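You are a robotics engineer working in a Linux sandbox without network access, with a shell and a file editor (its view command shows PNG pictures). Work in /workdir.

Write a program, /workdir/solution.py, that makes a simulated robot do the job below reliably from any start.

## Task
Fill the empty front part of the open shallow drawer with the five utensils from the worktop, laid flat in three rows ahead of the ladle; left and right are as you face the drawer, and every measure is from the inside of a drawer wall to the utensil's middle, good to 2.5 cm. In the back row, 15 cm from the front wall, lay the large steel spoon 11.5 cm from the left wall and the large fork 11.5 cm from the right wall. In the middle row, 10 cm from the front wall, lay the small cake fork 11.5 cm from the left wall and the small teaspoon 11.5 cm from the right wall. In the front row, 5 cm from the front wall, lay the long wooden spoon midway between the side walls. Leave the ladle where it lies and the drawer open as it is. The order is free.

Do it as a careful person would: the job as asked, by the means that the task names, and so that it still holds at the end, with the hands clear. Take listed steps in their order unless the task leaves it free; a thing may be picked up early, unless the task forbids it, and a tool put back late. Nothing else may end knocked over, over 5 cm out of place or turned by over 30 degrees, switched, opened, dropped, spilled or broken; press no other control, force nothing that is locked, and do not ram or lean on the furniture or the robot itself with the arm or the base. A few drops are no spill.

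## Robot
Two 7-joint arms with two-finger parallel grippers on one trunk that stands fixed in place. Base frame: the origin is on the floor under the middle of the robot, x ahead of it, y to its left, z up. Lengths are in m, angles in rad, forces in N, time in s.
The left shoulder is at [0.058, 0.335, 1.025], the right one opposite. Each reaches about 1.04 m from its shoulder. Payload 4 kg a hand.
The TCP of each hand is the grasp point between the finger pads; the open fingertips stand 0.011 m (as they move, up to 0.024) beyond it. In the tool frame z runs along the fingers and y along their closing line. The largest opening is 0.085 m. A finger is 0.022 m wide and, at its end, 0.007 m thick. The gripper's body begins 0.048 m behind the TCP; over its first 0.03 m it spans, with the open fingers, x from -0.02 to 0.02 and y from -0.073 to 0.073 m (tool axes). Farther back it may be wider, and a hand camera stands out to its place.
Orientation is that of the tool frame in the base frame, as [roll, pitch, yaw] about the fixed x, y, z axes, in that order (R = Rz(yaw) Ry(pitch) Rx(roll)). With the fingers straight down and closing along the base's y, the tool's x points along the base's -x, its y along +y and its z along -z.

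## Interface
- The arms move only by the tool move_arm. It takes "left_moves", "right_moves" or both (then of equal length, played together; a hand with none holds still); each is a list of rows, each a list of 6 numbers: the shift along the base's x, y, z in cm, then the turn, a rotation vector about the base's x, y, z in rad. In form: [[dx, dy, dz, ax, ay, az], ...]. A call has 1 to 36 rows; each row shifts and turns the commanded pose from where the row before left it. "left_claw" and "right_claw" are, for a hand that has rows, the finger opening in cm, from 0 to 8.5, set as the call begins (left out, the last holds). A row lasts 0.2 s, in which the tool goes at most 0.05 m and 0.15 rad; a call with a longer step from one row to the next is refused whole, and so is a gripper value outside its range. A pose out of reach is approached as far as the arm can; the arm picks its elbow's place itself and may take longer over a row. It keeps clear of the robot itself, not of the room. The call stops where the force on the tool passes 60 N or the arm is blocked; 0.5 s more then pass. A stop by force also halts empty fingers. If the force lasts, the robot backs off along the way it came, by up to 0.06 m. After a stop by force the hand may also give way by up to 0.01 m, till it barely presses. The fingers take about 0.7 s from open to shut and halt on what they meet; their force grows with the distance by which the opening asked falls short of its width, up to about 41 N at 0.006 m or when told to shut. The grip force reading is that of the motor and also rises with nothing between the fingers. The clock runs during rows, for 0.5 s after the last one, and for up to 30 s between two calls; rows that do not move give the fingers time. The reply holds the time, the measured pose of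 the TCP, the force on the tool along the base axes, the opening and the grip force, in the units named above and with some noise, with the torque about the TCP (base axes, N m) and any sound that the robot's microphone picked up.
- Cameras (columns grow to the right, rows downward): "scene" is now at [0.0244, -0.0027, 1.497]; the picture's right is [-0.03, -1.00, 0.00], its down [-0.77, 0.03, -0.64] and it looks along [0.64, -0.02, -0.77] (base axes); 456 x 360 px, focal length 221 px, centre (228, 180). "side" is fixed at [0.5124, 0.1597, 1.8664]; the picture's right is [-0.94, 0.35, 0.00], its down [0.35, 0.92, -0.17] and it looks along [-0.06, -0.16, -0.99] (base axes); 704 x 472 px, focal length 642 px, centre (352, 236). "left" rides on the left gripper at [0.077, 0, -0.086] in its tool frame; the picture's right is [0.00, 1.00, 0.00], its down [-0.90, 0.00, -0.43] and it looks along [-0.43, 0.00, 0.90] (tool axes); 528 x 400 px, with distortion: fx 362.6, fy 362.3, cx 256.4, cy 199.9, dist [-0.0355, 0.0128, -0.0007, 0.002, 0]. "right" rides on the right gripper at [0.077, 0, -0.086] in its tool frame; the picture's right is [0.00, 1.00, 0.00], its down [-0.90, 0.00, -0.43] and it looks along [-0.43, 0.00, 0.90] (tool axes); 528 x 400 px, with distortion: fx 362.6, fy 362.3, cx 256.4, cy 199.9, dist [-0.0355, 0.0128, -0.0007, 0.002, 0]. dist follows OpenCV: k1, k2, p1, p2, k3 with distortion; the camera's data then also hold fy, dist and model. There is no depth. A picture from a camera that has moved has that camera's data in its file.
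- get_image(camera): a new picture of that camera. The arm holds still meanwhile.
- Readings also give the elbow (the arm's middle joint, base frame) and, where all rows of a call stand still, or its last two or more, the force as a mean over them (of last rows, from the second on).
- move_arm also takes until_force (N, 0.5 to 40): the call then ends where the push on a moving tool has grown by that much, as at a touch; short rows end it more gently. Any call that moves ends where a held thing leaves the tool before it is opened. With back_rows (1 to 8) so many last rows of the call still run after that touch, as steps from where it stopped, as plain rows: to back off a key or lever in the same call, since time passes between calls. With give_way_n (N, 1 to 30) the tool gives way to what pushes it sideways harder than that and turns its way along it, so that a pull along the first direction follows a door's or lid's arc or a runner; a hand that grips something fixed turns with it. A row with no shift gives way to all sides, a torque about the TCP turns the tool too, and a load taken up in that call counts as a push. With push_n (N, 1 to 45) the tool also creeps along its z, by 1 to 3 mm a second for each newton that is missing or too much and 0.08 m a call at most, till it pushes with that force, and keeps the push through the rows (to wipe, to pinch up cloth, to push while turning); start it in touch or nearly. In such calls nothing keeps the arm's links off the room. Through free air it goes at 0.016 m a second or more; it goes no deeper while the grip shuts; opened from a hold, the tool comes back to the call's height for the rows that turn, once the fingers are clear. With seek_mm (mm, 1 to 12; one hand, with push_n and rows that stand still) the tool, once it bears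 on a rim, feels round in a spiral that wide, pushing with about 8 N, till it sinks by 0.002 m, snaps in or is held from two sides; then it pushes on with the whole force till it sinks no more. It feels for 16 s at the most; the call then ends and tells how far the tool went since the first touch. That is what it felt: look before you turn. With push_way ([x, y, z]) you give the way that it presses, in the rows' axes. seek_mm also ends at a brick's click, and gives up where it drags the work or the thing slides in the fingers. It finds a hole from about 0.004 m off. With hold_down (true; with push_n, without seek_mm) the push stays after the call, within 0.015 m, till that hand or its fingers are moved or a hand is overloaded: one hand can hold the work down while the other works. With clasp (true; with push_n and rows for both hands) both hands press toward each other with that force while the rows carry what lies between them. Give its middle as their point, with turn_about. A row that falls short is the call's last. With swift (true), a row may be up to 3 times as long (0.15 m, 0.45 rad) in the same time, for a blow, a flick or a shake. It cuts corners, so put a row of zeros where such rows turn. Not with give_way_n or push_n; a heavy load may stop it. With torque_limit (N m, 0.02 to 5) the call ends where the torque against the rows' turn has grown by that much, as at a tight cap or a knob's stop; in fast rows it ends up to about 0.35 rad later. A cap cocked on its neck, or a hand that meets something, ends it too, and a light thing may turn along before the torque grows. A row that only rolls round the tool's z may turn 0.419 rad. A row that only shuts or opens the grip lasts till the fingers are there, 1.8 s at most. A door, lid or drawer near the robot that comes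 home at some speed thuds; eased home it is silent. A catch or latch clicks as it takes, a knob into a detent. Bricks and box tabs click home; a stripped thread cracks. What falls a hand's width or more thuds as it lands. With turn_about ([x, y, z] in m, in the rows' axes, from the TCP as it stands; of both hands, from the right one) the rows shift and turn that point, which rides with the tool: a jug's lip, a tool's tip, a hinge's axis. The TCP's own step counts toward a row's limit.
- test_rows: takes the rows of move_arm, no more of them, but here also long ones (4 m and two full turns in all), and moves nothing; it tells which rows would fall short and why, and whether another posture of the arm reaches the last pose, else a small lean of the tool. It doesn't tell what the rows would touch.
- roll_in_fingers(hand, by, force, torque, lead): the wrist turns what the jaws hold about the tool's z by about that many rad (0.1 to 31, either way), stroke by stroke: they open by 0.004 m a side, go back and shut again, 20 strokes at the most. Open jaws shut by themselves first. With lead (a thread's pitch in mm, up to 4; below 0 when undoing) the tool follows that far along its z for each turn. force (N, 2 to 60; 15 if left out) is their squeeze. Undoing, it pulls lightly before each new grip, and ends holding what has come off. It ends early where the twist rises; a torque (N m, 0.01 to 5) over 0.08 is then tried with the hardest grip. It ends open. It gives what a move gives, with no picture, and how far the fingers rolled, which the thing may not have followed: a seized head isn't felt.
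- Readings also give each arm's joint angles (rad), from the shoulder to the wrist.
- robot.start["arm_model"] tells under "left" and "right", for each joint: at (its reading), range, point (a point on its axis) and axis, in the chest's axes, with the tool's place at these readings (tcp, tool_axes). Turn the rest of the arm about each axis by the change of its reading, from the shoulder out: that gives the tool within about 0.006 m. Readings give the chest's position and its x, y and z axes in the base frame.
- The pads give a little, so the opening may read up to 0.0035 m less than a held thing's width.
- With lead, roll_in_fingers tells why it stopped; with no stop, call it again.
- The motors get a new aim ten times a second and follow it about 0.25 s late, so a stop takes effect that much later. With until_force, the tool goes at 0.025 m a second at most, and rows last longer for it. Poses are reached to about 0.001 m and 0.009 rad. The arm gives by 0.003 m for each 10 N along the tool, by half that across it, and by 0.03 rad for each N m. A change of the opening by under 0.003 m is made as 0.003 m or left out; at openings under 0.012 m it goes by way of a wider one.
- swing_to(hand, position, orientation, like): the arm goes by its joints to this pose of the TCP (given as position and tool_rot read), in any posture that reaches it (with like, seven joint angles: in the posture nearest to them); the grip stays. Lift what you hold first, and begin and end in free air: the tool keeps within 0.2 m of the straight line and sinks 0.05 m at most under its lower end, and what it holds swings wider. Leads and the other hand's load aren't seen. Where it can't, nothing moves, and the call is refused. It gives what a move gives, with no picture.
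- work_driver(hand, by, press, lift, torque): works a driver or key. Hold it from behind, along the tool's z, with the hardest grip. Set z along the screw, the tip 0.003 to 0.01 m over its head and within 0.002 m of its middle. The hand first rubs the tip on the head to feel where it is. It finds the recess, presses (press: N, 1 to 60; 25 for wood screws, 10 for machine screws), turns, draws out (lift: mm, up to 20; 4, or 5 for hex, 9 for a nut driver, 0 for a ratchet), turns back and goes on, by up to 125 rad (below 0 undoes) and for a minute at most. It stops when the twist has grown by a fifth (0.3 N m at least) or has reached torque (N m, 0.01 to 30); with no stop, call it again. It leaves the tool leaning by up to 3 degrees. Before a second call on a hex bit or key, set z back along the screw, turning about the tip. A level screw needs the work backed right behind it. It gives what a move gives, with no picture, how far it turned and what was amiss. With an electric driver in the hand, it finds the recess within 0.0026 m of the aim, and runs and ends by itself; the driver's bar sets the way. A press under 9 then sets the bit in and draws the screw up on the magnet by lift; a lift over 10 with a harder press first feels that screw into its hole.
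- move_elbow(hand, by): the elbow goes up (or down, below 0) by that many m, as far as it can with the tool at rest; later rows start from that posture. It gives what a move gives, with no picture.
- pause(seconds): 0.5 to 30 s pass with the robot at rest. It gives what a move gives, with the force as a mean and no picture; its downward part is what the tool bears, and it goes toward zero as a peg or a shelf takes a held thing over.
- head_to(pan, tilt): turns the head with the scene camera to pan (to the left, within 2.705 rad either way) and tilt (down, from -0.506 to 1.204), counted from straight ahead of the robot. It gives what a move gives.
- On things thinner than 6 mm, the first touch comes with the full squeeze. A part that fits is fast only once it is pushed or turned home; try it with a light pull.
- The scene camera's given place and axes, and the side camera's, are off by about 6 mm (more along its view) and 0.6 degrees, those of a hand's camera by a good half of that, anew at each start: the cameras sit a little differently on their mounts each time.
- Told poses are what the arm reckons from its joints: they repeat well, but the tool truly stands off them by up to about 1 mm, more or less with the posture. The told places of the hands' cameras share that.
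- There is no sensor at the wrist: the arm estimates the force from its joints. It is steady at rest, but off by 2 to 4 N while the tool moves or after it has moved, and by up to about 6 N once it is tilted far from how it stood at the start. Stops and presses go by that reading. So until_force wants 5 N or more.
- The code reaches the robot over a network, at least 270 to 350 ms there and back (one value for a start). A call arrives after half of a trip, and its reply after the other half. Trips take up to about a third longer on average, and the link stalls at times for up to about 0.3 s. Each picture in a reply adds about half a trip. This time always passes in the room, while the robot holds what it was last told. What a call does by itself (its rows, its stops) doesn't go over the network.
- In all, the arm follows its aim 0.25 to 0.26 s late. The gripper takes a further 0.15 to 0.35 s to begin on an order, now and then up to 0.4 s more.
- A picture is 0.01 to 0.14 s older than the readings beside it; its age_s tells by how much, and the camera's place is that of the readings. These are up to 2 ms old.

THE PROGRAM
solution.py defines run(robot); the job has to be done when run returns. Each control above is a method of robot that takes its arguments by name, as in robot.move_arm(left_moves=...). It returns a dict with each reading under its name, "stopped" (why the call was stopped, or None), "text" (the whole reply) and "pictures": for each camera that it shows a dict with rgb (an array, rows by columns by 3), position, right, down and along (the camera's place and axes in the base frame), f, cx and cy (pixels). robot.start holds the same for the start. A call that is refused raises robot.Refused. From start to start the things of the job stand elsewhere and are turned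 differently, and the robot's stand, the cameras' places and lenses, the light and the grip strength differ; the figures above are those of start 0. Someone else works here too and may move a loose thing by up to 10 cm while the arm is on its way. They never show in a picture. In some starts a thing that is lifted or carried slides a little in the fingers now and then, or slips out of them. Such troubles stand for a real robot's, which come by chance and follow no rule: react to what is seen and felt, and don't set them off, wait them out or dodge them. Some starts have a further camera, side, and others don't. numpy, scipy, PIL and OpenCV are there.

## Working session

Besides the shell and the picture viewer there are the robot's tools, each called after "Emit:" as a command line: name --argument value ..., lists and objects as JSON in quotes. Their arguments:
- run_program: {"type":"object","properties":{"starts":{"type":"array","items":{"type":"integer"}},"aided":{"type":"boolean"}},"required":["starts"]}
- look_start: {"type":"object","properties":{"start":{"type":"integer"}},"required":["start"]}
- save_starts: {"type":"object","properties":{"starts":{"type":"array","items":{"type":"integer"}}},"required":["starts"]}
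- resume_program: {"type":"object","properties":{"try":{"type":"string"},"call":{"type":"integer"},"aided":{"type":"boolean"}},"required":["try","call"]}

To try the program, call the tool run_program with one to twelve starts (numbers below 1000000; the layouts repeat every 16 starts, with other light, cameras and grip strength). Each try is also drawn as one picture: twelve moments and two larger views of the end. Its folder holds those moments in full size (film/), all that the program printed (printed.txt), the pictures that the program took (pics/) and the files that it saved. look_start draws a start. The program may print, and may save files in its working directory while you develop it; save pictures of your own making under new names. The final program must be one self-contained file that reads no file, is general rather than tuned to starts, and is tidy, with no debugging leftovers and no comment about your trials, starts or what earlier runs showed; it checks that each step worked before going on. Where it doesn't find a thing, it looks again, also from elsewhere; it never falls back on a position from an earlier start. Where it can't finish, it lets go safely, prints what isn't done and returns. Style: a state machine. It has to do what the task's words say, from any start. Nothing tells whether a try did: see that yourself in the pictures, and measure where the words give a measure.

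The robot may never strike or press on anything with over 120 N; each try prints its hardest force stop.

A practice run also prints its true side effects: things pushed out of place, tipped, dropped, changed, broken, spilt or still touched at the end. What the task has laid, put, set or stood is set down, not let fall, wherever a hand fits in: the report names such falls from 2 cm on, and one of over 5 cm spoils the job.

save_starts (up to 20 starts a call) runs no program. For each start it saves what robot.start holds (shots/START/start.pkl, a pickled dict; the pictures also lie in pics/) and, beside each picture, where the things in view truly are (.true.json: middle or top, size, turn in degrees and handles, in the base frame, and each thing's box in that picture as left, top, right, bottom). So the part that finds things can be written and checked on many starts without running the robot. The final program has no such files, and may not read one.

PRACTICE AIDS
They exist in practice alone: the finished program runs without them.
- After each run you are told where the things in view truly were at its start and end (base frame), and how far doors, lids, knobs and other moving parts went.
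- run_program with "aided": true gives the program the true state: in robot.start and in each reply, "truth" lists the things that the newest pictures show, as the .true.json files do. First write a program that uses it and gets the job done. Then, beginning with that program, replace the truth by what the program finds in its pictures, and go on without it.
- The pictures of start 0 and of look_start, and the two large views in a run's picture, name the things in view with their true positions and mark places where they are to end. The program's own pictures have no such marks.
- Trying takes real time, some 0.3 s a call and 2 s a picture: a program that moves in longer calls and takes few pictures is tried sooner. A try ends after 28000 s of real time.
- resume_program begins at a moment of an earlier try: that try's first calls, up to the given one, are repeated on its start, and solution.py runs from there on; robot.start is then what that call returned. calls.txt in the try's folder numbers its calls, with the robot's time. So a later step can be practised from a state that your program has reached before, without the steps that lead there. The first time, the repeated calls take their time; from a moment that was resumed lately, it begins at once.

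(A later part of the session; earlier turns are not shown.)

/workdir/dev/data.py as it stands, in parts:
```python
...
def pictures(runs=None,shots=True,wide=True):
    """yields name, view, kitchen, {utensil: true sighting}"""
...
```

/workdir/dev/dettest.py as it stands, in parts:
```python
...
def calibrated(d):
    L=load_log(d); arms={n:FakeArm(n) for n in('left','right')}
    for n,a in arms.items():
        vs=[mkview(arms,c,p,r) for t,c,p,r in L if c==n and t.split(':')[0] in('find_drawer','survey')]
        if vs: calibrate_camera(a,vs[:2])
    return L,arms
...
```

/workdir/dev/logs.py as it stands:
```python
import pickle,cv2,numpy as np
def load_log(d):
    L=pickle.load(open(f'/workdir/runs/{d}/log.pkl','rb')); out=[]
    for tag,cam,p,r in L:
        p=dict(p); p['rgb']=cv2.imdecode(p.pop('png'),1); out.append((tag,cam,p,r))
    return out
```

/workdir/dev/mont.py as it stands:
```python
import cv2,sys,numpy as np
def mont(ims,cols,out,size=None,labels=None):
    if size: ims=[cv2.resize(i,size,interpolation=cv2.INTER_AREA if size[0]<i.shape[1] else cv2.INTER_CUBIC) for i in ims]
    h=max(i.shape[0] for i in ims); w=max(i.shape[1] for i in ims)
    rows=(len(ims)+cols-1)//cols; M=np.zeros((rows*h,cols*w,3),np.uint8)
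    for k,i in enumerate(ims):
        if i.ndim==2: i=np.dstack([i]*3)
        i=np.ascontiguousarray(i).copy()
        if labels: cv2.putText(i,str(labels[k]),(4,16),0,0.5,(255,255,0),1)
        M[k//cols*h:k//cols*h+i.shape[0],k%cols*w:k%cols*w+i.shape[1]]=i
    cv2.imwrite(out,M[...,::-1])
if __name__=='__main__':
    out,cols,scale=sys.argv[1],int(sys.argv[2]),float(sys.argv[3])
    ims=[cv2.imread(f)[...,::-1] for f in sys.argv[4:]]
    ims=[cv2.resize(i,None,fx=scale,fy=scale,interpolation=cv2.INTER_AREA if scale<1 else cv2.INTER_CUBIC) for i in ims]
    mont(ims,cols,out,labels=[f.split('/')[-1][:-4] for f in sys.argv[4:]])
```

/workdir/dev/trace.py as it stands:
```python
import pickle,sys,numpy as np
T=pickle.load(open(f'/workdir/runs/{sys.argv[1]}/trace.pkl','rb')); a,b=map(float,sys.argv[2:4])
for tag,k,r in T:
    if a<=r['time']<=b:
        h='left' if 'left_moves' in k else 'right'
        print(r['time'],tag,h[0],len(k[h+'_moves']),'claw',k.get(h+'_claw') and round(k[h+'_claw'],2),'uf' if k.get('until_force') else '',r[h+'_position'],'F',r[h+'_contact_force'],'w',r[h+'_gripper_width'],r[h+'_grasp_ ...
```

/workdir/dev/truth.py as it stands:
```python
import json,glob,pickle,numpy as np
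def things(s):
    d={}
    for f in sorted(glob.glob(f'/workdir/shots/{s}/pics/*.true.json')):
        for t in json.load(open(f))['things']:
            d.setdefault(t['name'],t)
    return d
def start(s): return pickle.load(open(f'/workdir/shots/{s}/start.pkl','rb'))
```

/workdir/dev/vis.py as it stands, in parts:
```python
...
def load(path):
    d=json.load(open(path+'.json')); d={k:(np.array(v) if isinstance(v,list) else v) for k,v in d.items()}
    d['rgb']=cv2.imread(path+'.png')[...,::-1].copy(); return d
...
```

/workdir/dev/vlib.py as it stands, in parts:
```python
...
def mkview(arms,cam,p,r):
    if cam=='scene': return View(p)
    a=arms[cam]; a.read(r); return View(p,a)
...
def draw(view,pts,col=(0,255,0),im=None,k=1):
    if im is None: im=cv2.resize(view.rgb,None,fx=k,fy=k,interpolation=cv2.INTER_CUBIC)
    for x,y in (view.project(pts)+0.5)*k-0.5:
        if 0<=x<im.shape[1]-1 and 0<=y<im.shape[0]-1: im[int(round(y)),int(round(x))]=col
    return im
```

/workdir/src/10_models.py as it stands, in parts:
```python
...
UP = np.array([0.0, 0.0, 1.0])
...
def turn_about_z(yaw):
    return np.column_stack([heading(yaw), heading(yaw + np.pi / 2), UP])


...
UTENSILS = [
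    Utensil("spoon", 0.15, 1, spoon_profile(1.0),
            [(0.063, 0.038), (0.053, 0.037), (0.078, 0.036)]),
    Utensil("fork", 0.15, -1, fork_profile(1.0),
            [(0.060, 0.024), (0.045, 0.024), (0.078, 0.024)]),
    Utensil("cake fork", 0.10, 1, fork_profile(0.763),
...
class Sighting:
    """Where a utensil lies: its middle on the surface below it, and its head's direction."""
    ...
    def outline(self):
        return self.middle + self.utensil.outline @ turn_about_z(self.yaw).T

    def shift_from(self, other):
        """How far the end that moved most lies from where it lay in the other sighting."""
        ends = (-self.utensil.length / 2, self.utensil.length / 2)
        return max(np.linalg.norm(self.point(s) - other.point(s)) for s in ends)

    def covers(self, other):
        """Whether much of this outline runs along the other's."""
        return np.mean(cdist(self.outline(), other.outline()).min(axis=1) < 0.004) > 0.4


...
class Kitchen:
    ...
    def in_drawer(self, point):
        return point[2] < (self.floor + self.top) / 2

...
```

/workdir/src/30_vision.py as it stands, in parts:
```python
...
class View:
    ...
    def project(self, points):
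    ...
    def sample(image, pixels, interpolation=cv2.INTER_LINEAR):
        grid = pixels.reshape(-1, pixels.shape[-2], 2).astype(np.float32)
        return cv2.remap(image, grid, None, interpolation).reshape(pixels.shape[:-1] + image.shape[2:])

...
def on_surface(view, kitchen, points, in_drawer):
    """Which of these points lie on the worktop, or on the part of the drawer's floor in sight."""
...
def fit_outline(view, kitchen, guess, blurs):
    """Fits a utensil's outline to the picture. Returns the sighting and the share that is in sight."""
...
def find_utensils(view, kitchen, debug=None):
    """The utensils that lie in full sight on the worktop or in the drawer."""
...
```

```bash
cd /workdir && cat runs/013_start16/printed.txt | cut -c1-110; grep -v choose runs/013_start16/notes.txt | cut -c1-150 | sed 's/ cpu [0-9.]*//; s/ top=0.9000//' | awk '{printf "%s |", $0; if (NR%3==0) print ""}' | tr -s ' '; python3 dev/trace.py 013_start21 284 294 200
```

```text
   stop 94.1 stopped in row 9 (left hand): the held thing left the tool; the comman
SET_DOWN: the utensil slipped out of the fingers
   stop 159.0 stopped in row 13 (right hand): the held thing left the tool; the comm
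CARRY: the utensil slipped out of the fingers
   stop 401.4 stopped in row 1 (right hand): the held thing left the tool; the comma
The grip on the fork failed.
All five utensils are laid.
 28.3 find_drawer: | 30.4 survey: | 42.3 approach:spoon |
 49.7 grip:spoon left s=0.063 open=0.056 w=0.0374 F=38.5 pick=[-90. 0. 0.] place=[-90. 8. 0.] cost=0.1 | held 56.4 [-0.064 0.0002 0.0185] yaw -0 tilt 8 w 0.0374 z 0.819 | 56.4 carry:spoon |
 64.4 set_down:spoon | 68.5 check:spoon | 74.7 approach:fork |
 81.5 grip:fork left s=0.06 open=0.042 w=0.0242 F=38.8 pick=[-90. 0. 0.] place=[-90. 8. 0.] cost=0.2 | held 90.7 [-0.0604 -0.0003 0.0219] yaw -0 tilt 8 w 0.0242 z 0.820 | 90.7 carry:fork |
 94.1 set_down:fork | 96.5 recover:fork | 105.6 search:fork |
 111.4 approach:cake fork | 117.8 grip:cake fork right s=0.047 open=0.036 w=0.0183 F=39.0 pick=[90. 0. 0.] place=[90. 0. 0.] cost=-0.3 | held 126.7 [ 0.0457 -0.0001 0.0186] yaw -0 tilt 0 w 0.0183 z 0.818 |
 126.7 carry:cake fork | 134.9 set_down:cake fork | 139.1 check:cake fork |
 145.9 approach:teaspoon | 152.3 grip:teaspoon right s=0.044 open=0.044 w=0.0257 F=38.9 pick=[90. 0. 0.] place=[90. 0. 0.] cost=-0.1 | 159.0 carry:teaspoon |
 160.7 recover:teaspoon | 162.3 search:teaspoon | 166.3 approach:teaspoon |
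 183.0 slide:teaspoon | 193.9 approach:teaspoon | 200.4 grip:teaspoon right s=0.0 open=0.028 w=0.0101 F=38.9 pick=[141. 0. 0.] place=[90. 0. 0.] cost=0.4 |
 held 205.1 [0.0003 0.001 0.0151] yaw -0 tilt 6 w 0.0101 z 0.818 | 205.1 carry:teaspoon | 212.8 set_down:teaspoon |
 216.6 check:teaspoon | 219.0 approach:fork | 234.7 slide:fork |
 241.2 approach:fork | 255.1 slide:fork | 263.3 approach:fork |
 270.0 grip:fork right s=0.06 open=0.039 w=0.0242 F=39.4 pick=[66. 0. 0.] place=[90. -8. 0.] cost=-0.0 | held 273.9 [0.0596 0.0006 0.0191] yaw -1 tilt 8 w 0.0242 z 0.820 | 273.9 carry:fork |
 281.7 set_down:fork | 285.8 check:fork | 288.0 approach:teaspoon |
 307.1 slide:teaspoon | 318.7 approach:teaspoon | 325.6 grip:teaspoon right s=0.0 open=0.025 w=0.0097 F=39.0 pick=[71. 0. 0.] place=[90. 0. 0.] cost=0.8 |
 held 328.9 [-0.0015 0.0006 0.0195] yaw -0 tilt 0 w 0.0097 z 0.818 | 328.9 carry:teaspoon | 336.5 set_down:teaspoon |
 340.2 check:teaspoon | 342.5 approach:teaspoon | 355.8 slide:teaspoon |
 363.9 approach:teaspoon | 370.6 grip:teaspoon right s=0.044 open=0.044 w=0.0257 F=39.1 pick=[71. 0. 0.] place=[90. 0. 0.] cost=-0.6 | held 373.9 [0.0428 0.0006 0.0191] yaw -1 tilt 0 w 0.0257 z 0.817 |
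 373.9 carry:teaspoon | 382.2 set_down:teaspoon | 385.9 check:teaspoon |
 392.8 approach:fork | 403.1 grip:fork right s=0.078 open=0.033 w=0.0328 F=0.0 pick=[ 67. 4. -16.] place=[ 90. -8. -16.] cost=6.0 | 407.8 approach:fork |
 424.8 slide:fork | 432.9 approach:fork | 450.0 slide:fork |
 461.6 approach:fork | 468.1 grip:fork right s=0.06 open=0.039 w=0.0242 F=38.4 pick=[71. 0. 0.] place=[90. -8. 0.] cost=-0.1 | held 471.8 [0.0593 0.0004 0.0185] yaw -0 tilt 8 w 0.0242 z 0.819 |
 471.8 carry:fork | 479.7 set_down:fork | 483.8 check:fork |
 485.6 approach:teaspoon | 501.9 slide:teaspoon | 509.6 approach:teaspoon |
 525.9 slide:teaspoon | 537.7 approach:teaspoon | 545.2 grip:teaspoon right s=0.0 open=0.022 w=0.0082 F=38.2 pick=[ 80. -12. 0.] place=[90. 0. 0.] cost=2.9 |
 held 548.6 [-0.0003 0.0002 0.0217] yaw -0 tilt 2 w 0.0074 z 0.818 | 548.6 carry:teaspoon | 556.7 set_down:teaspoon |
 560.6 check:teaspoon | 562.5 approach:fork | 579.1 slide:fork |
 590.5 approach:fork | 596.8 grip:fork right s=0.06 open=0.039 w=0.0242 F=39.0 pick=[80. 0. 0.] place=[90. -8. 0.] cost=0.1 | held 600.1 [0.0597 0.001 0.0186] yaw -0 tilt 8 w 0.0242 z 0.820 |
 600.1 carry:fork | 608.3 set_down:fork | 612.8 check:fork |
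 619.6 approach:wooden spoon | 627.2 grip:wooden spoon right s=0.03 open=0.031 w=0.0109 F=38.5 pick=[90. -8. 0.] place=[90. -8. 0.] cost=1.1 | held 631.9 [ 0.0285 -0. 0.018 ] yaw 0 tilt 0 w 0.0109 z 0.956 |
 631.9 carry:wooden spoon | 640.1 set_down:wooden spoon | 643.2 check:wooden spoon |
 648.2 approach:wooden spoon | 655.7 grip:wooden spoon right s=0.03 open=0.031 w=0.0117 F=39.2 pick=[90. 16. 0.] place=[90. 16. 0.] cost=2.9 | held 663.4 [0.0308 0.0001 0.018 ] yaw -0 tilt 8 w 0.0117 z 0.820 |
 663.4 carry:wooden spoon | 671.6 set_down:wooden spoon | 675.9 check:wooden spoon |
 686.1 inspect:wooden spoon | 690.3 finish:wooden spoon |284.3 grip:cake fork r 1 claw None  [0.5504, -0.2169, 0.923] F [-1.3, -0.7, 6.1] w 0.0369 0.4 
286.0 grip:cake fork r 1 claw 0.0  [0.5502, -0.2163, 0.9241] F [-1.1, -0.2, 7.5] w 0.0184 40.6 
287.5 carry:cake fork r 3 claw None  [0.5498, -0.2179, 0.9537] F [-1.6, 0.5, -1.7] w 0.0184 41.0 
290.8 carry:cake fork r 12 claw None  [0.5208, 0.0159, 0.9586] F [-0.5, 0.2, 1.1] w 0.0184 40.4 
293.3 carry:cake fork r 16 claw None  [0.3599, 0.015, 0.9548] F [-0.6, 1.2, 1.3] w 0.0 32.7 stopped in row 9 (right hand): the held thing left the tool; the commanded pose is now the measured one
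```

```bash
cd /workdir && python3 -c "
import pickle,numpy as np
L=pickle.load(open('runs/013_start16/log.pkl','rb'))
last=None
for i,(tag,cam,p,r) in enumerate(L):
    k=r['known']
    if r['time']<90: continue
    s=' | '.join('%s %s y%d t%d'%(n[:4],np.round(np.array(k[n]['centre'])*1000).astype(int).tolist(),k[n]['yaw'],k[n]['tilt']) for n in ('fork','teaspoon'))
    if s!=last: print(i,r['time'],tag[:14],s)
    last=s
print(r['kitchen'], k.get('ladle'))
"
```

```text
12 90.7 held:fork fork [407, -110, 798] y-90 t8 | teas [630, -121, 905] y-90 t0
13 105.6 search:fork fork [417, -110, 769] y-89 t0 | teas [630, -121, 905] y-90 t0
20 162.3 search:teaspoo fork [417, -110, 769] y-89 t0 | teas [459, -134, 773] y-38 t8
22 190.2 approach:teasp fork [360, -95, 769] y-114 t0 | teas [400, -119, 773] y-39 t6
24 205.1 held:teaspoon fork [361, -95, 769] y-114 t0 | teas [362, -110, 803] y-90 t6
25 216.6 check:teaspoon fork [361, -95, 769] y-114 t0 | teas [366, -110, 774] y-98 t20
27 241.2 approach:fork fork [418, -79, 769] y-114 t0 | teas [420, -120, 769] y-108 t0
28 259.9 approach:fork fork [404, -64, 769] y-114 t0 | teas [420, -120, 769] y-109 t0
30 273.9 held:fork fork [407, -111, 801] y-91 t8 | teas [421, -120, 769] y-109 t0
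31 285.8 check:fork fork [410, -111, 775] y-90 t9 | teas [422, -120, 769] y-107 t0
33 315.1 approach:teasp fork [351, -97, 769] y-113 t0 | teas [379, -110, 769] y-109 t0
35 328.9 held:teaspoon fork [352, -97, 769] y-113 t0 | teas [361, -112, 798] y-90 t0
36 340.2 check:teaspoon fork [352, -97, 769] y-113 t0 | teas [367, -112, 769] y-108 t0
38 360.3 approach:teasp fork [352, -97, 769] y-113 t0 | teas [397, -96, 769] y-109 t0
40 373.9 held:teaspoon fork [354, -97, 769] y-113 t0 | teas [362, -112, 798] y-91 t0
41 385.9 check:teaspoon fork [354, -97, 769] y-113 t0 | teas [363, -112, 774] y-93 t16
44 407.8 approach:fork fork [356, -99, 769] y-110 t0 | teas [373, -111, 769] y-104 t0
45 432.9 approach:fork fork [408, -101, 769] y-109 t0 | teas [420, -122, 769] y-105 t0
46 458.1 approach:fork fork [393, -72, 769] y-109 t0 | teas [420, -122, 769] y-105 t0
48 471.8 held:fork fork [407, -111, 801] y-90 t8 | teas [420, -122, 769] y-105 t0
49 483.8 check:fork fork [411, -112, 775] y-91 t11 | teas [418, -120, 769] y-100 t0
51 509.6 approach:teasp fork [405, -110, 774] y-92 t3 | teas [417, -120, 769] y-100 t0
52 533.6 approach:teasp fork [392, -104, 771] y-97 t13 | teas [416, -120, 770] y-100 t15
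54 548.6 held:teaspoon fork [393, -104, 769] y-100 t0 | teas [361, -111, 796] y-90 t2
55 560.6 check:teaspoon fork [393, -104, 769] y-100 t0 | teas [361, -111, 769] y-90 t0
57 587.0 approach:fork fork [408, -61, 769] y-100 t0 | teas [361, -111, 769] y-90 t0
59 600.1 held:fork fork [407, -111, 802] y-90 t8 | teas [360, -111, 769] y-90 t0
60 612.8 check:fork fork [412, -110, 769] y-90 t0 | teas [360, -111, 769] y-90 t0
{'x': 0.261, 'y': 0.001, 'yaw': 0.0, 'floor': 0.764, 'top': 0.9, 'edge': 0.22} None
```

```bash
cd /workdir && for f in vlib dettest data mkcands tune showworst; do echo "#### $f"; cat dev/$f.py; done; ls -la dev/*.pkl /tmp/*.pkl 2>/dev/null
```

```text
#### vlib
import sys,types,glob,os; sys.path.insert(0,'/workdir/dev')
src=''.join(open(f'/workdir/src/{n}.py').read() for n in ('10_models','20_arm','30_vision','40_plan'))
exec(compile(src,'src','exec'),globals())
from logs import load_log
from mont import mont
class FakeArm(Arm):
    def __init__(s,name): s.name=name; s.side=1 if name=='left' else -1; s.inward=-s.side*np.pi/2; s.camera_shift=np.zeros(3)
def mkview(arms,cam,p,r):
    if cam=='scene': return View(p)
    a=arms[cam]; a.read(r); return View(p,a)
def true_kitchen(r):
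    d=r['known']['pan unit drawer']['top']; return Kitchen(d[0]-0.232,d[1],0.0,0.764,0.9,0.22)
def draw(view,pts,col=(0,255,0),im=None,k=1):
    if im is None: im=cv2.resize(view.rgb,None,fx=k,fy=k,interpolation=cv2.INTER_CUBIC)
    for x,y in (view.project(pts)+0.5)*k-0.5:
        if 0<=x<im.shape[1]-1 and 0<=y<im.shape[0]-1: im[int(round(y)),int(round(x))]=col
    return im
#### dettest
from vlib import *
import time,pickle
def truth_sight(r,u,K):
    t=r['known'].get(u.name)
    if t is None: return None
    c=np.array(t['centre']); c[2]=K.top if c[2]>0.86 else K.floor
    return Sighting(u,c,np.radians(t['yaw']))
def calibrated(d):
    L=load_log(d); arms={n:FakeArm(n) for n in('left','right')}
    for n,a in arms.items():
        vs=[mkview(arms,c,p,r) for t,c,p,r in L if c==n and t.split(':')[0] in('find_drawer','survey')]
        if vs: calibrate_camera(a,vs[:2])
    return L,arms
if __name__=='__main__':
  for d in sys.argv[1:]:
    L,arms=calibrated(d)
    for i,(t,c,p,r) in enumerate(L[:int(os.environ.get('N',999))]):
        if c=='scene' or r[c+'_gripper_width']<0.08: continue
        K=true_kitchen(r); v=mkview(arms,c,p,r); dbg=[]; t0=time.time(); F=find_utensils(v,K,dbg); dt=time.time()-t0
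        out=[]
        now=[x['name'] for x in r['truth']]
        for u in UTENSILS:
            ts=truth_sight(r,u,K); f=[x for x in F if x.utensil is u]
            vis=on_surface(v,K,ts.outline(),K.in_drawer(ts.middle)).mean() if ts and u.name in now else 0
            if f: e=(f[0].middle-ts.middle)*1000; out.append(f'{u.name[:4]} {f[0].score:.2f} ({e[0]:.0f},{e[1]:.0f},{np.degrees(wrap(f[0].yaw-ts.yaw)):.0f})'+(' WRONG' if f[0].shift_from(ts)>0.012 else ''))
            elif vis>0.85: out.append(f'{u.name[:4]} MISSED {max([s.score for s,sh in dbg if s.utensil is u and s.shift_from(ts)<0.012],default=0):.2f}')
        false=[s.score for s,sh in dbg if sh>0.8 and s.shift_from(truth_sight(r,s.utensil,K))>0.012]
        print(i,t[:14],c[0],' | '.join(out),f'false {max(false,default=0):.2f} {dt:.1f}s')
#### data
from dettest import *
import truth as TR
def pictures(runs=None,shots=True,wide=True):
    """yields name, view, kitchen, {utensil: true sighting}"""
    for d in runs if runs is not None else sorted(os.path.basename(os.path.dirname(x)) for x in glob.glob('/workdir/runs/01[0-9]_*/log.pkl')):
        L,arms=calibrated(d)
        for i,(t,c,p,r) in enumerate(L):
            if c=='scene' or r.get('truth') is None or (r[c+'_gripper_width']>0.08)!=wide: continue
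            K=true_kitchen(r); T={u:truth_sight(r,u,K) for u in UTENSILS}
            yield f'{d}/{i}/{t}',mkview(arms,c,p,r),K,T
    if shots:
      for s in sorted(int(x) for x in os.listdir('/workdir/shots')):
        st=TR.start(s); r={'known':TR.things(s)}; K=true_kitchen(r); T={u:truth_sight(r,u,K) for u in UTENSILS}
        for c in('left','right'):
            a=FakeArm(c); a.read(st); calibrate_camera(a,[View(st['pictures'][c],a)])
            yield f'shot{s}/{c}',View(st['pictures'][c],a),K,T
#### mkcands
from data import *
out=[]
for n,(name,v,K,T) in enumerate(pictures()):
    if name.startswith('01') and n%2: continue
    dbg=[]; find_utensils(v,K,dbg)
    for u,ts in T.items():
        if ts is not None and not any(s.utensil is u and s.shift_from(ts)<0.006 for s,_ in dbg):
            f,sh=fit_outline(v,K,ts,(2.0,1.0))
            if sh>0.8: dbg.append((f,sh)); print('search missed',name,u.name,round(f.score,2),round(f.shift_from(ts),3))
    for s,sh in dbg:
        if sh<0.4: continue
        u=s.utensil; P=s.outline(); W=u.ways@turn_about_z(s.yaw).T; N=np.cross(UP,W)
        C=[]
        for off in(0,-0.003,0.002,0.003,0.004,0.006):
            e=v.edges_at(P+off*N,W,1.0,1.0); C.append(e/(1-e))
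        g=np.sqrt(v.tensors[1.0][...,0]+v.tensors[1.0][...,2])
        out.append(dict(name=name,u=UTENSILS.index(u),mid=s.middle,yaw=s.yaw,err=s.shift_from(T[u]) if T[u] else 9,share=sh,C=np.array(C,np.float32),vis=on_surface(v,K,P,K.in_drawer(s.middle)),noise=np.percentile(g,30),score=s.score))
pickle.dump(out,open('cands.pkl','wb')); print(len(out))
#### tune
from vlib import *
import pickle,warnings; warnings.simplefilter('ignore')
D=pickle.load(open('cands.pkl','rb'))
G={}
for d in D: d['s']=Sighting(UTENSILS[d['u']],d['mid'],d['yaw']); G.setdefault(d['name'],[]).append(d)
if os.path.exists('cov.pkl') and os.path.getmtime('cov.pkl')>os.path.getmtime('cands.pkl'): COV=pickle.load(open('cov.pkl','rb'))
else:
    COV={n:np.array([[np.linalg.norm(a['mid']-b['mid'])<0.2 and a['s'].covers(b['s']) for b in g] for a in g]) for n,g in G.items()}; pickle.dump(COV,open('cov.pkl','wb'))
def parts(u,kind):
    s=u.outline[:,0]/u.length; w=u.outline[:,1]
    if kind==2: return [s>0.17,s<=0.17]
    if kind==4: return [(s>0.17)&(w>0),(s>0.17)&(w<0),(s<=0.17)&(w>0),(s<=0.17)&(w<0)]
    if kind==5: return [s<-0.44,(s>=-0.44)&(s<0.13),(s>=0.13)&(s<0.29),(s>=0.29)&(s<0.47),s>=0.47]
    if kind==6: return [s<-0.44,(s>=-0.44)&(s<0.13)&(w>0),(s>=-0.44)&(s<0.13)&(w<0),(s>=0.13)&(s<0.4)&(w>0),(s>=0.13)&(s<0.4)&(w<0),s>=0.4]
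    if kind==7: return [s<-0.48,(s>=-0.48)&(s<0.13)&(w>0),(s>=-0.48)&(s<0.13)&(w<0),(s>=0.13)&(s<0.3),(s>=0.3)&(s<0.48),s>=0.48]
    if kind==8: return [(s>=a)&(s<b)&(w*g>0) for a,b in((-1,-0.4),(-0.4,0.13),(0.13,0.32),(0.32,1)) for g in(1,-1)]
    if kind==9: return [(s>=a)&(s<b)&(w*g>0) for a,b in((-0.48,-0.15),(-0.15,0.13),(0.13,0.3),(0.3,0.48)) for g in(1,-1)]+[s<-0.48,s>=0.48]
P={k:[parts(u,k) for u in UTENSILS] for k in(2,4,5,6,7,8,9)}
def score(d,kind,c0,k,offs,eps):
    C=d['C']; on=C[0]; off=C[offs].mean(0)
    r=np.maximum(on-k*off,0)/(on+c0)
    m=np.array([r[p&d['vis']].mean() for p in P[kind][d['u']] if (p&d['vis']).sum()>=0.4*p.sum()] or [0])+eps
    return np.exp(np.log(m).mean())-eps
def evaluate(f,show=False):
    T=[];F=[];lost=[]
    for n,g in G.items():
        S=np.array([f(d) for d in g]); kept=[]
        for i in np.argsort(-S):
            if not COV[n][i,kept].any(): kept.append(i)
        for i in kept:
            if g[i]['share']>0.8: (T if g[i]['err']<0.012 else F).append((S[i],g[i]))
        for u in range(5):
            c=[i for i,d in enumerate(g) if d['u']==u and d['err']<0.006 and d['share']>0.85]
            if c and not any(g[i]['u']==u and g[i]['err']<0.012 for i in kept): lost.append((S[c[0]],g[c[0]]))
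    T.sort(key=lambda x:x[0]); F.sort(key=lambda x:-x[0]); t=np.array([x[0] for x in T]); ff=np.array([x[0] for x in F])
    if show: return T,F,lost
    return min((t<th).sum()+(ff>=th).sum() for th in t),len(lost),t[[0,3,10,len(t)//2]].round(2),ff[[0,3,10,50]].round(2)
if __name__=='__main__':
  res=[]
  for a in product((5,7,8,9),(0.01,0.03),(0,1,1.5),([3,4,5],),(0.03,)):
    res.append((*evaluate(lambda d:score(d,*a)),a))
  for r in sorted(res,key=lambda r:r[0]+r[1])[:10]: print(r)
  T,F,lost=evaluate(lambda d:score(d,*sorted(res,key=lambda r:r[0]+r[1])[0][-1]),True)
  pickle.dump([[(s,{k:v for k,v in d.items() if k!='s'}) for s,d in X] for X in (T[:8],F[:16],lost)],open('worst.pkl','wb'))
#### showworst
from data import *
T,F,lost=pickle.load(open('worst.pkl','rb')); want=[('T',x) for x in T[:6]]+[('F',x) for x in F[:12]]+[('L',x) for x in lost[:6]]
ims={}
for name,v,K,_ in pictures():
    for j,(k,(s,d)) in enumerate(want):
        if d['name']==name:
            S=Sighting(UTENSILS[d['u']],d['mid'],d['yaw']); im=draw(v,S.outline()[::2],k=1); c=v.project(S.middle).astype(int)
            im=np.pad(im,((140,140),(140,140),(0,0)))[c[1]:c[1]+280,c[0]+20:c[0]+260]; ims[j]=(im,f'{k} {S.utensil.name} {s:.2f}')
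mont([ims[j][0] for j in sorted(ims)],6,'a.png',labels=[ims[j][1] for j in sorted(ims)])
-rw-r--r-- 1 agent agent 23050725 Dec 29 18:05 dev/cands.pkl
-rw-r--r-- 1 agent agent   161907 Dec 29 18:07 dev/cov.pkl
-rw-r--r-- 1 agent agent   140373 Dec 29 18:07 dev/worst.pkl
```

```bash
cd /workdir/dev && python3 -c "
from data import *
ims=[];lab=[]
for d,idx in (('013_start16',(1,2,22,33)),('013_start24',(3,4)),('013_start29',(2,)),('013_start30',(-1,))):
    L=load_log(d)
    for i in idx: ims.append(L[i][2]['rgb']); lab.append(d[-2:]+' '+L[i][0])
mont(ims,3,'a.png',labels=lab)
"
```

```text
(no output)
```

View /workdir/dev/a.png

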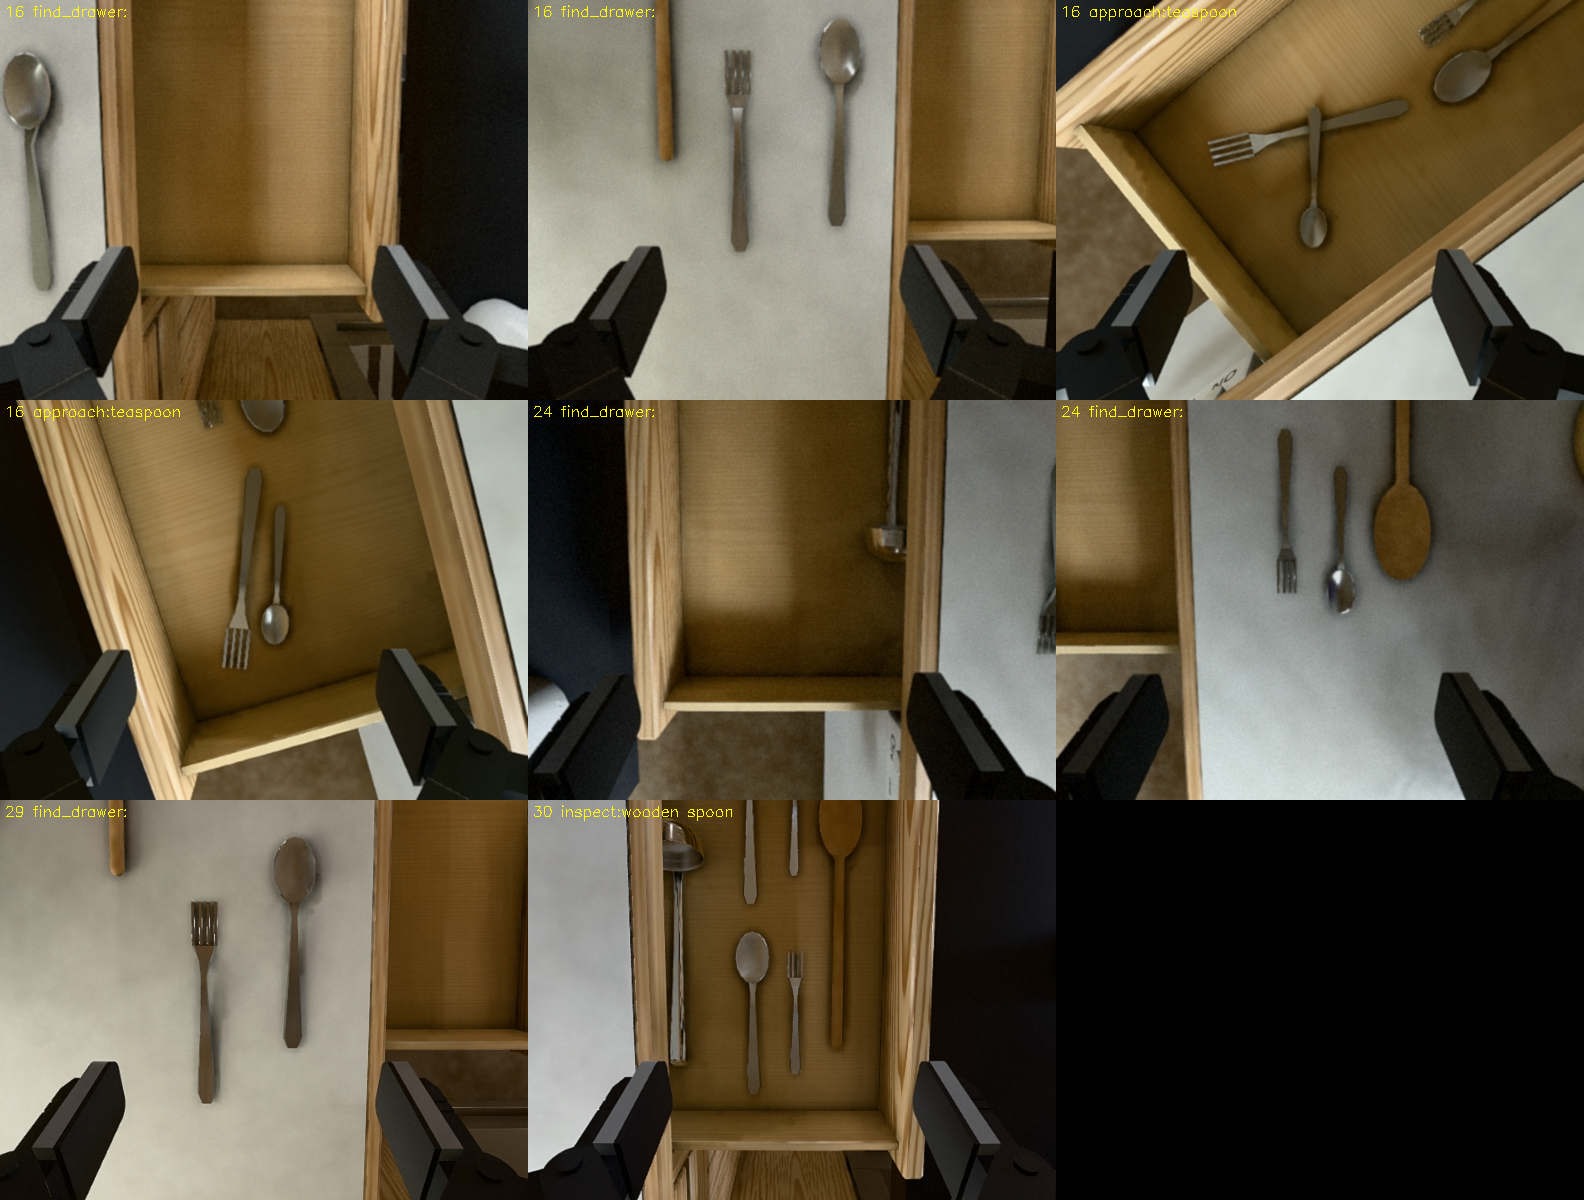

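```bash
cd /workdir/dev && cat > mkcands.py <<'EOF'
from data import *
from multiprocessing import Pool
OFF=np.arange(-4,9)*0.001
def feats(v,s):
    u=s.utensil; P=s.outline(); W=u.ways@turn_about_z(s.yaw).T; N=np.cross(UP,W)
    Q=P+OFF[:,None,None]*N
    px=v.project(Q); w=v.project(Q+0.001*W)-px; w/=np.linalg.norm(w,axis=-1,keepdims=True)
    xx,xy,yy=np.moveaxis(v.sample(v.tensors[1.0],px),-1,0)
    al=np.maximum(xx*w[...,0]**2+2*xy*w[...,0]*w[...,1]+yy*w[...,1]**2,0); ac=np.maximum(xx+yy-al,0)
    if not hasattr(v,'lg'): v.lg=np.log(cv2.GaussianBlur(v.rgb.astype(np.float32),(0,0),1.0)+12)
    c=v.sample(v.lg,px)
    return np.array([np.sqrt(ac),np.sqrt(al),c.mean(-1),c[...,0]-c[...,2]],np.float16)
def work(d):
  out=[]
  for n,(name,v,K,T) in enumerate(pictures([d],shots=False)):
    if v.axes[2,2]>-0.8: continue
    if ('search' in name or 'start21' in name or 'start16' in name) and n%3: continue
    dbg=[]; find_utensils(v,K,dbg)
    for u,ts in T.items():
        if ts is not None and not any(s.utensil is u and s.shift_from(ts)<0.006 for s,_ in dbg):
            f,sh=fit_outline(v,K,ts,(2.0,1.0))
            if sh>0.4: dbg.append((f,sh))
            if sh>0.8: print('search missed',name,u.name,round(f.score,2),round(f.shift_from(ts),3))
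    for s,sh in dbg:
        if sh<0.3: continue
        u=s.utensil
        g=np.sqrt(v.tensors[1.0][...,0]+v.tensors[1.0][...,2])
        out.append(dict(name=name,u=UTENSILS.index(u),mid=s.middle,yaw=s.yaw,err=s.shift_from(T[u]) if T[u] else 9,share=sh,C=feats(v,s),vis=on_surface(v,K,s.outline(),K.in_drawer(s.middle)),noise=np.percentile(g,30),score=s.score))
  return out
if __name__=='__main__':
    runs=sorted(os.path.basename(os.path.dirname(x)) for x in glob.glob('/workdir/runs/01[0-9]_*/log.pkl'))
    with Pool(2) as p: out=sum(p.map(work,runs,1),[])
    pickle.dump(out,open('cands.pkl','wb')); print(len(out))
EOF
sed -i 's/\[:4\]$/[:8]/' ../src/30_vision.py && grep -n "\[:8\]" ../src/30_vision.py; export OMP_NUM_THREADS=1; time python3 mkcands.py
```

```text
163:    peaks = sorted(map(tuple, peaks), key=lambda peak: -best[peak])[:8]
search missed 010_start1/23/approach:cake fork teaspoon 0.49 0.007
search missed 011_start11/20/check:fork cake fork 0.58 0.002
search missed 013_start19/18/approach:cake fork teaspoon 0.53 0.002
search missed 013_start19/29/check:wooden spoon fork 0.72 0.005
search missed 013_start22/26/check:wooden spoon fork 0.6 0.001
search missed 013_start22/30/check:wooden spoon teaspoon 0.63 0.004
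search missed 013_start24/31/inspect:wooden spoon wooden spoon 0.66 0.003
search missed 013_start29/5/survey: cake fork 0.58 0.001
search missed 013_start29/31/check:wooden spoon cake fork 0.7 0.004
search missed 010_start10/17/check:fork cake fork 0.53 0.005
search missed 013_start16/49/check:fork teaspoon 0.61 0.001
search missed 013_start18/6/survey: cake fork 0.56 0.003
search missed 013_start28/29/check:wooden spoon cake fork 0.7 0.001
18748
real	5m24.356s
user	10m30.954s
sys	0m3.485s
```

```bash
cd /workdir/dev && cat > tune.py <<'EOF'
from vlib import *
import pickle,warnings; warnings.simplefilter('ignore')
D=pickle.load(open('cands.pkl','rb'))
G={}
for i,d in enumerate(D): d['s']=Sighting(UTENSILS[d['u']],d['mid'],d['yaw']); d['i']=i; G.setdefault(d['name'],[]).append(d)
if os.path.exists('cov.pkl') and os.path.getmtime('cov.pkl')>os.path.getmtime('cands.pkl'): COV=pickle.load(open('cov.pkl','rb'))
else:
    COV={n:np.array([[np.linalg.norm(a['mid']-b['mid'])<0.2 and a['s'].covers(b['s']) for b in g] for a in g]) for n,g in G.items()}; pickle.dump(COV,open('cov.pkl','wb'))
IDX=[np.array([d['i'] for d in D if d['u']==u]) for u in range(5)]
CC=[np.array([D[i]['C'] for i in I],np.float32) for I in IDX]   # n,4,13,pts
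VV=[np.array([D[i]['vis'] for i in I]) for I in IDX]
NZ=[np.array([D[i]['noise'] for i in I],np.float32) for I in IDX]
def parts(u,kind):
    s=u.outline[:,0]/u.length; w=u.outline[:,1]
    if kind==2: return [s>0.17,s<=0.17]
    if kind==4: return [(s>0.17)&(w>0),(s>0.17)&(w<0),(s<=0.17)&(w>0),(s<=0.17)&(w<0)]
    if kind==5: return [s<-0.44,(s>=-0.44)&(s<0.13),(s>=0.13)&(s<0.29),(s>=0.29)&(s<0.47),s>=0.47]
    if kind==6: return [s<-0.44,(s>=-0.44)&(s<0.13)&(w>0),(s>=-0.44)&(s<0.13)&(w<0),(s>=0.13)&(s<0.4)&(w>0),(s>=0.13)&(s<0.4)&(w<0),s>=0.4]
    if kind==7: return [s<-0.48,(s>=-0.48)&(s<0.13)&(w>0),(s>=-0.48)&(s<0.13)&(w<0),(s>=0.13)&(s<0.3),(s>=0.3)&(s<0.48),s>=0.48]
    if kind==8: return [(s>=a)&(s<b)&(w*g>0) for a,b in((-1,-0.4),(-0.4,0.13),(0.13,0.32),(0.32,1)) for g in(1,-1)]
    if kind==9: return [(s>=a)&(s<b)&(w*g>0) for a,b in((-0.48,-0.15),(-0.15,0.13),(0.13,0.3),(0.3,0.48)) for g in(1,-1)]+[s<-0.48,s>=0.48]
    if kind>=10:
        n=len(s); return [np.arange(n)*kind//n==k for k in range(kind)]
def combine(u,r,kind,eps):
    L=[];Wt=[]
    for p in parts(UTENSILS[u],kind):
        v=VV[u][:,p]; L.append(np.log((r[:,p]*v).sum(1)/np.maximum(v.sum(1),1)+eps)); Wt.append(v.mean(1)>=0.4)
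    L=np.array(L);Wt=np.array(Wt)
    return np.exp((L*Wt).sum(0)/np.maximum(Wt.sum(0),1))-eps
def scores(point,kind,eps):
    S=np.zeros(len(D))
    for u in range(5): S[IDX[u]]=combine(u,point(u),kind,eps)
    return S
def evaluate(SS,show=False):
    T=[];F=[];lost=[]
    for n,g in G.items():
        S=SS[[d['i'] for d in g]]; kept=[]
        for i in np.argsort(-S)[:30]:
            if not COV[n][i,kept].any(): kept.append(i)
        for i in kept:
            if g[i]['share']>0.8: (T if g[i]['err']<0.012 else F).append((S[i],g[i]))
        for u in range(5):
            c=[i for i,d in enumerate(g) if d['u']==u and d['err']<0.006 and d['share']>0.85]
            if c and not any(g[i]['u']==u and g[i]['err']<0.012 for i in kept): lost.append((S[c[0]],g[c[0]]))
    T.sort(key=lambda x:x[0]); F.sort(key=lambda x:-x[0]); t=np.array([x[0] for x in T]); ff=np.array([x[0] for x in F])
    if show:
        pickle.dump([[(s,{k:v for k,v in d.items() if k!='s'}) for s,d in X] for X in (T[:12],F[:16],lost)],open('worst.pkl','wb')); return
    return int(min((t<th).sum()+(ff>=th).sum() for th in t)),len(lost),len(t),t[[0,3,10,30,len(t)//2]].round(2),ff[[0,3,10,30]].round(2)
EOF
cat > t1.py <<'EOF'
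from tune import *
def mk(sel,tol,out,k,c0,pw):
    def point(u):
        ac,al=CC[u][:,0],CC[u][:,1]
        e=np.maximum(ac-sel*al,0)
        on=e[:,4-tol:5+tol].max(1); off=np.hypot(ac,al)[:,out[0]+4:out[1]+5].mean(1)
        return (on**pw/(on**pw+(k*off)**pw+c0**pw))
    return point
res=[]
for a in product((1.5,3),(0,1),((3,6),(4,8)),(1,2),(0.01,0.03),(2,)):
    p=mk(*a); R=[p(u) for u in range(5)]
    for kind in (7,9,12): res.append((*evaluate(scores(lambda u:R[u],kind,0.03)),a,kind))
res.sort(key=lambda r:r[0]+r[1])
for r in res[:12]: print(*r)
evaluate(scores(mk(*res[0][-2]),res[0][-1],0.03),True)
EOF
time python3 t1.py
```

```text
104 7 634 [0.36 0.41 0.45 0.53 0.79] [0.99 0.97 0.64 0.6 ] (1.5, 0, (4, 8), 1, 0.01, 2) 9
106 7 634 [0.36 0.38 0.44 0.51 0.78] [0.97 0.97 0.64 0.6 ] (1.5, 0, (4, 8), 1, 0.01, 2) 7
105 8 634 [0.47 0.49 0.55 0.6  0.82] [0.99 0.97 0.72 0.67] (1.5, 1, (4, 8), 1, 0.01, 2) 9
111 5 637 [0.39 0.48 0.5  0.59 0.82] [0.97 0.97 0.7  0.67] (1.5, 1, (4, 8), 1, 0.01, 2) 7
109 8 632 [0.32 0.35 0.39 0.46 0.74] [0.97 0.97 0.6  0.55] (1.5, 0, (3, 6), 1, 0.01, 2) 7
110 8 634 [0.38 0.45 0.49 0.55 0.78] [0.99 0.97 0.67 0.63] (1.5, 1, (3, 6), 1, 0.01, 2) 9
110 8 633 [0.25 0.3  0.33 0.4  0.66] [0.99 0.97 0.55 0.48] (3, 1, (3, 6), 1, 0.01, 2) 9
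112 9 632 [0.34 0.38 0.41 0.48 0.74] [0.99 0.97 0.59 0.55] (1.5, 0, (3, 6), 1, 0.01, 2) 9
116 7 634 [0.31 0.34 0.37 0.45 0.7 ] [0.99 0.97 0.6  0.53] (3, 1, (4, 8), 1, 0.01, 2) 9
118 9 632 [0.2  0.22 0.25 0.32 0.59] [0.98 0.97 0.44 0.4 ] (3, 0, (3, 6), 1, 0.01, 2) 9
124 5 636 [0.37 0.41 0.46 0.54 0.78] [0.97 0.97 0.67 0.63] (1.5, 1, (3, 6), 1, 0.01, 2) 7
128 8 633 [0.22 0.26 0.28 0.36 0.63] [0.98 0.97 0.5  0.45] (3, 0, (4, 8), 1, 0.01, 2) 9
real	2m39.085s
user	2m35.972s
sys	0m2.172s
```

```bash
cd /workdir/dev && cat > showworst.py <<'EOF'
from dettest import *
T,F,lost=pickle.load(open('worst.pkl','rb')); want=[('T',x) for x in T[:6]]+[('F',x) for x in F[:16]]+[('L',x) for x in lost[:6]]
cache={}; ims=[];lab=[]
for k,(s,d) in want:
    run,i,_=d['name'].split('/')
    if run not in cache: cache[run]=calibrated(run)
    L,arms=cache[run]; t,c,p,r=L[int(i)]; v=mkview(arms,c,p,r)
    S=Sighting(UTENSILS[d['u']],d['mid'],d['yaw']); im=draw(v,S.outline()[::3],k=1); c=v.project(S.middle).astype(int)
    ims.append(np.pad(im,((140,140),(140,140),(0,0)))[c[1]:c[1]+280,c[0]+30:c[0]+250]); lab.append(f'{k} {S.utensil.name[:4]} {s:.2f} {run[1:3]}{run[9:]}/{i} {d["err"]*1000:.0f}')
mont(ims,7,'a.png',labels=lab)
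EOF
python3 showworst.py
```

```text
(no output)
```

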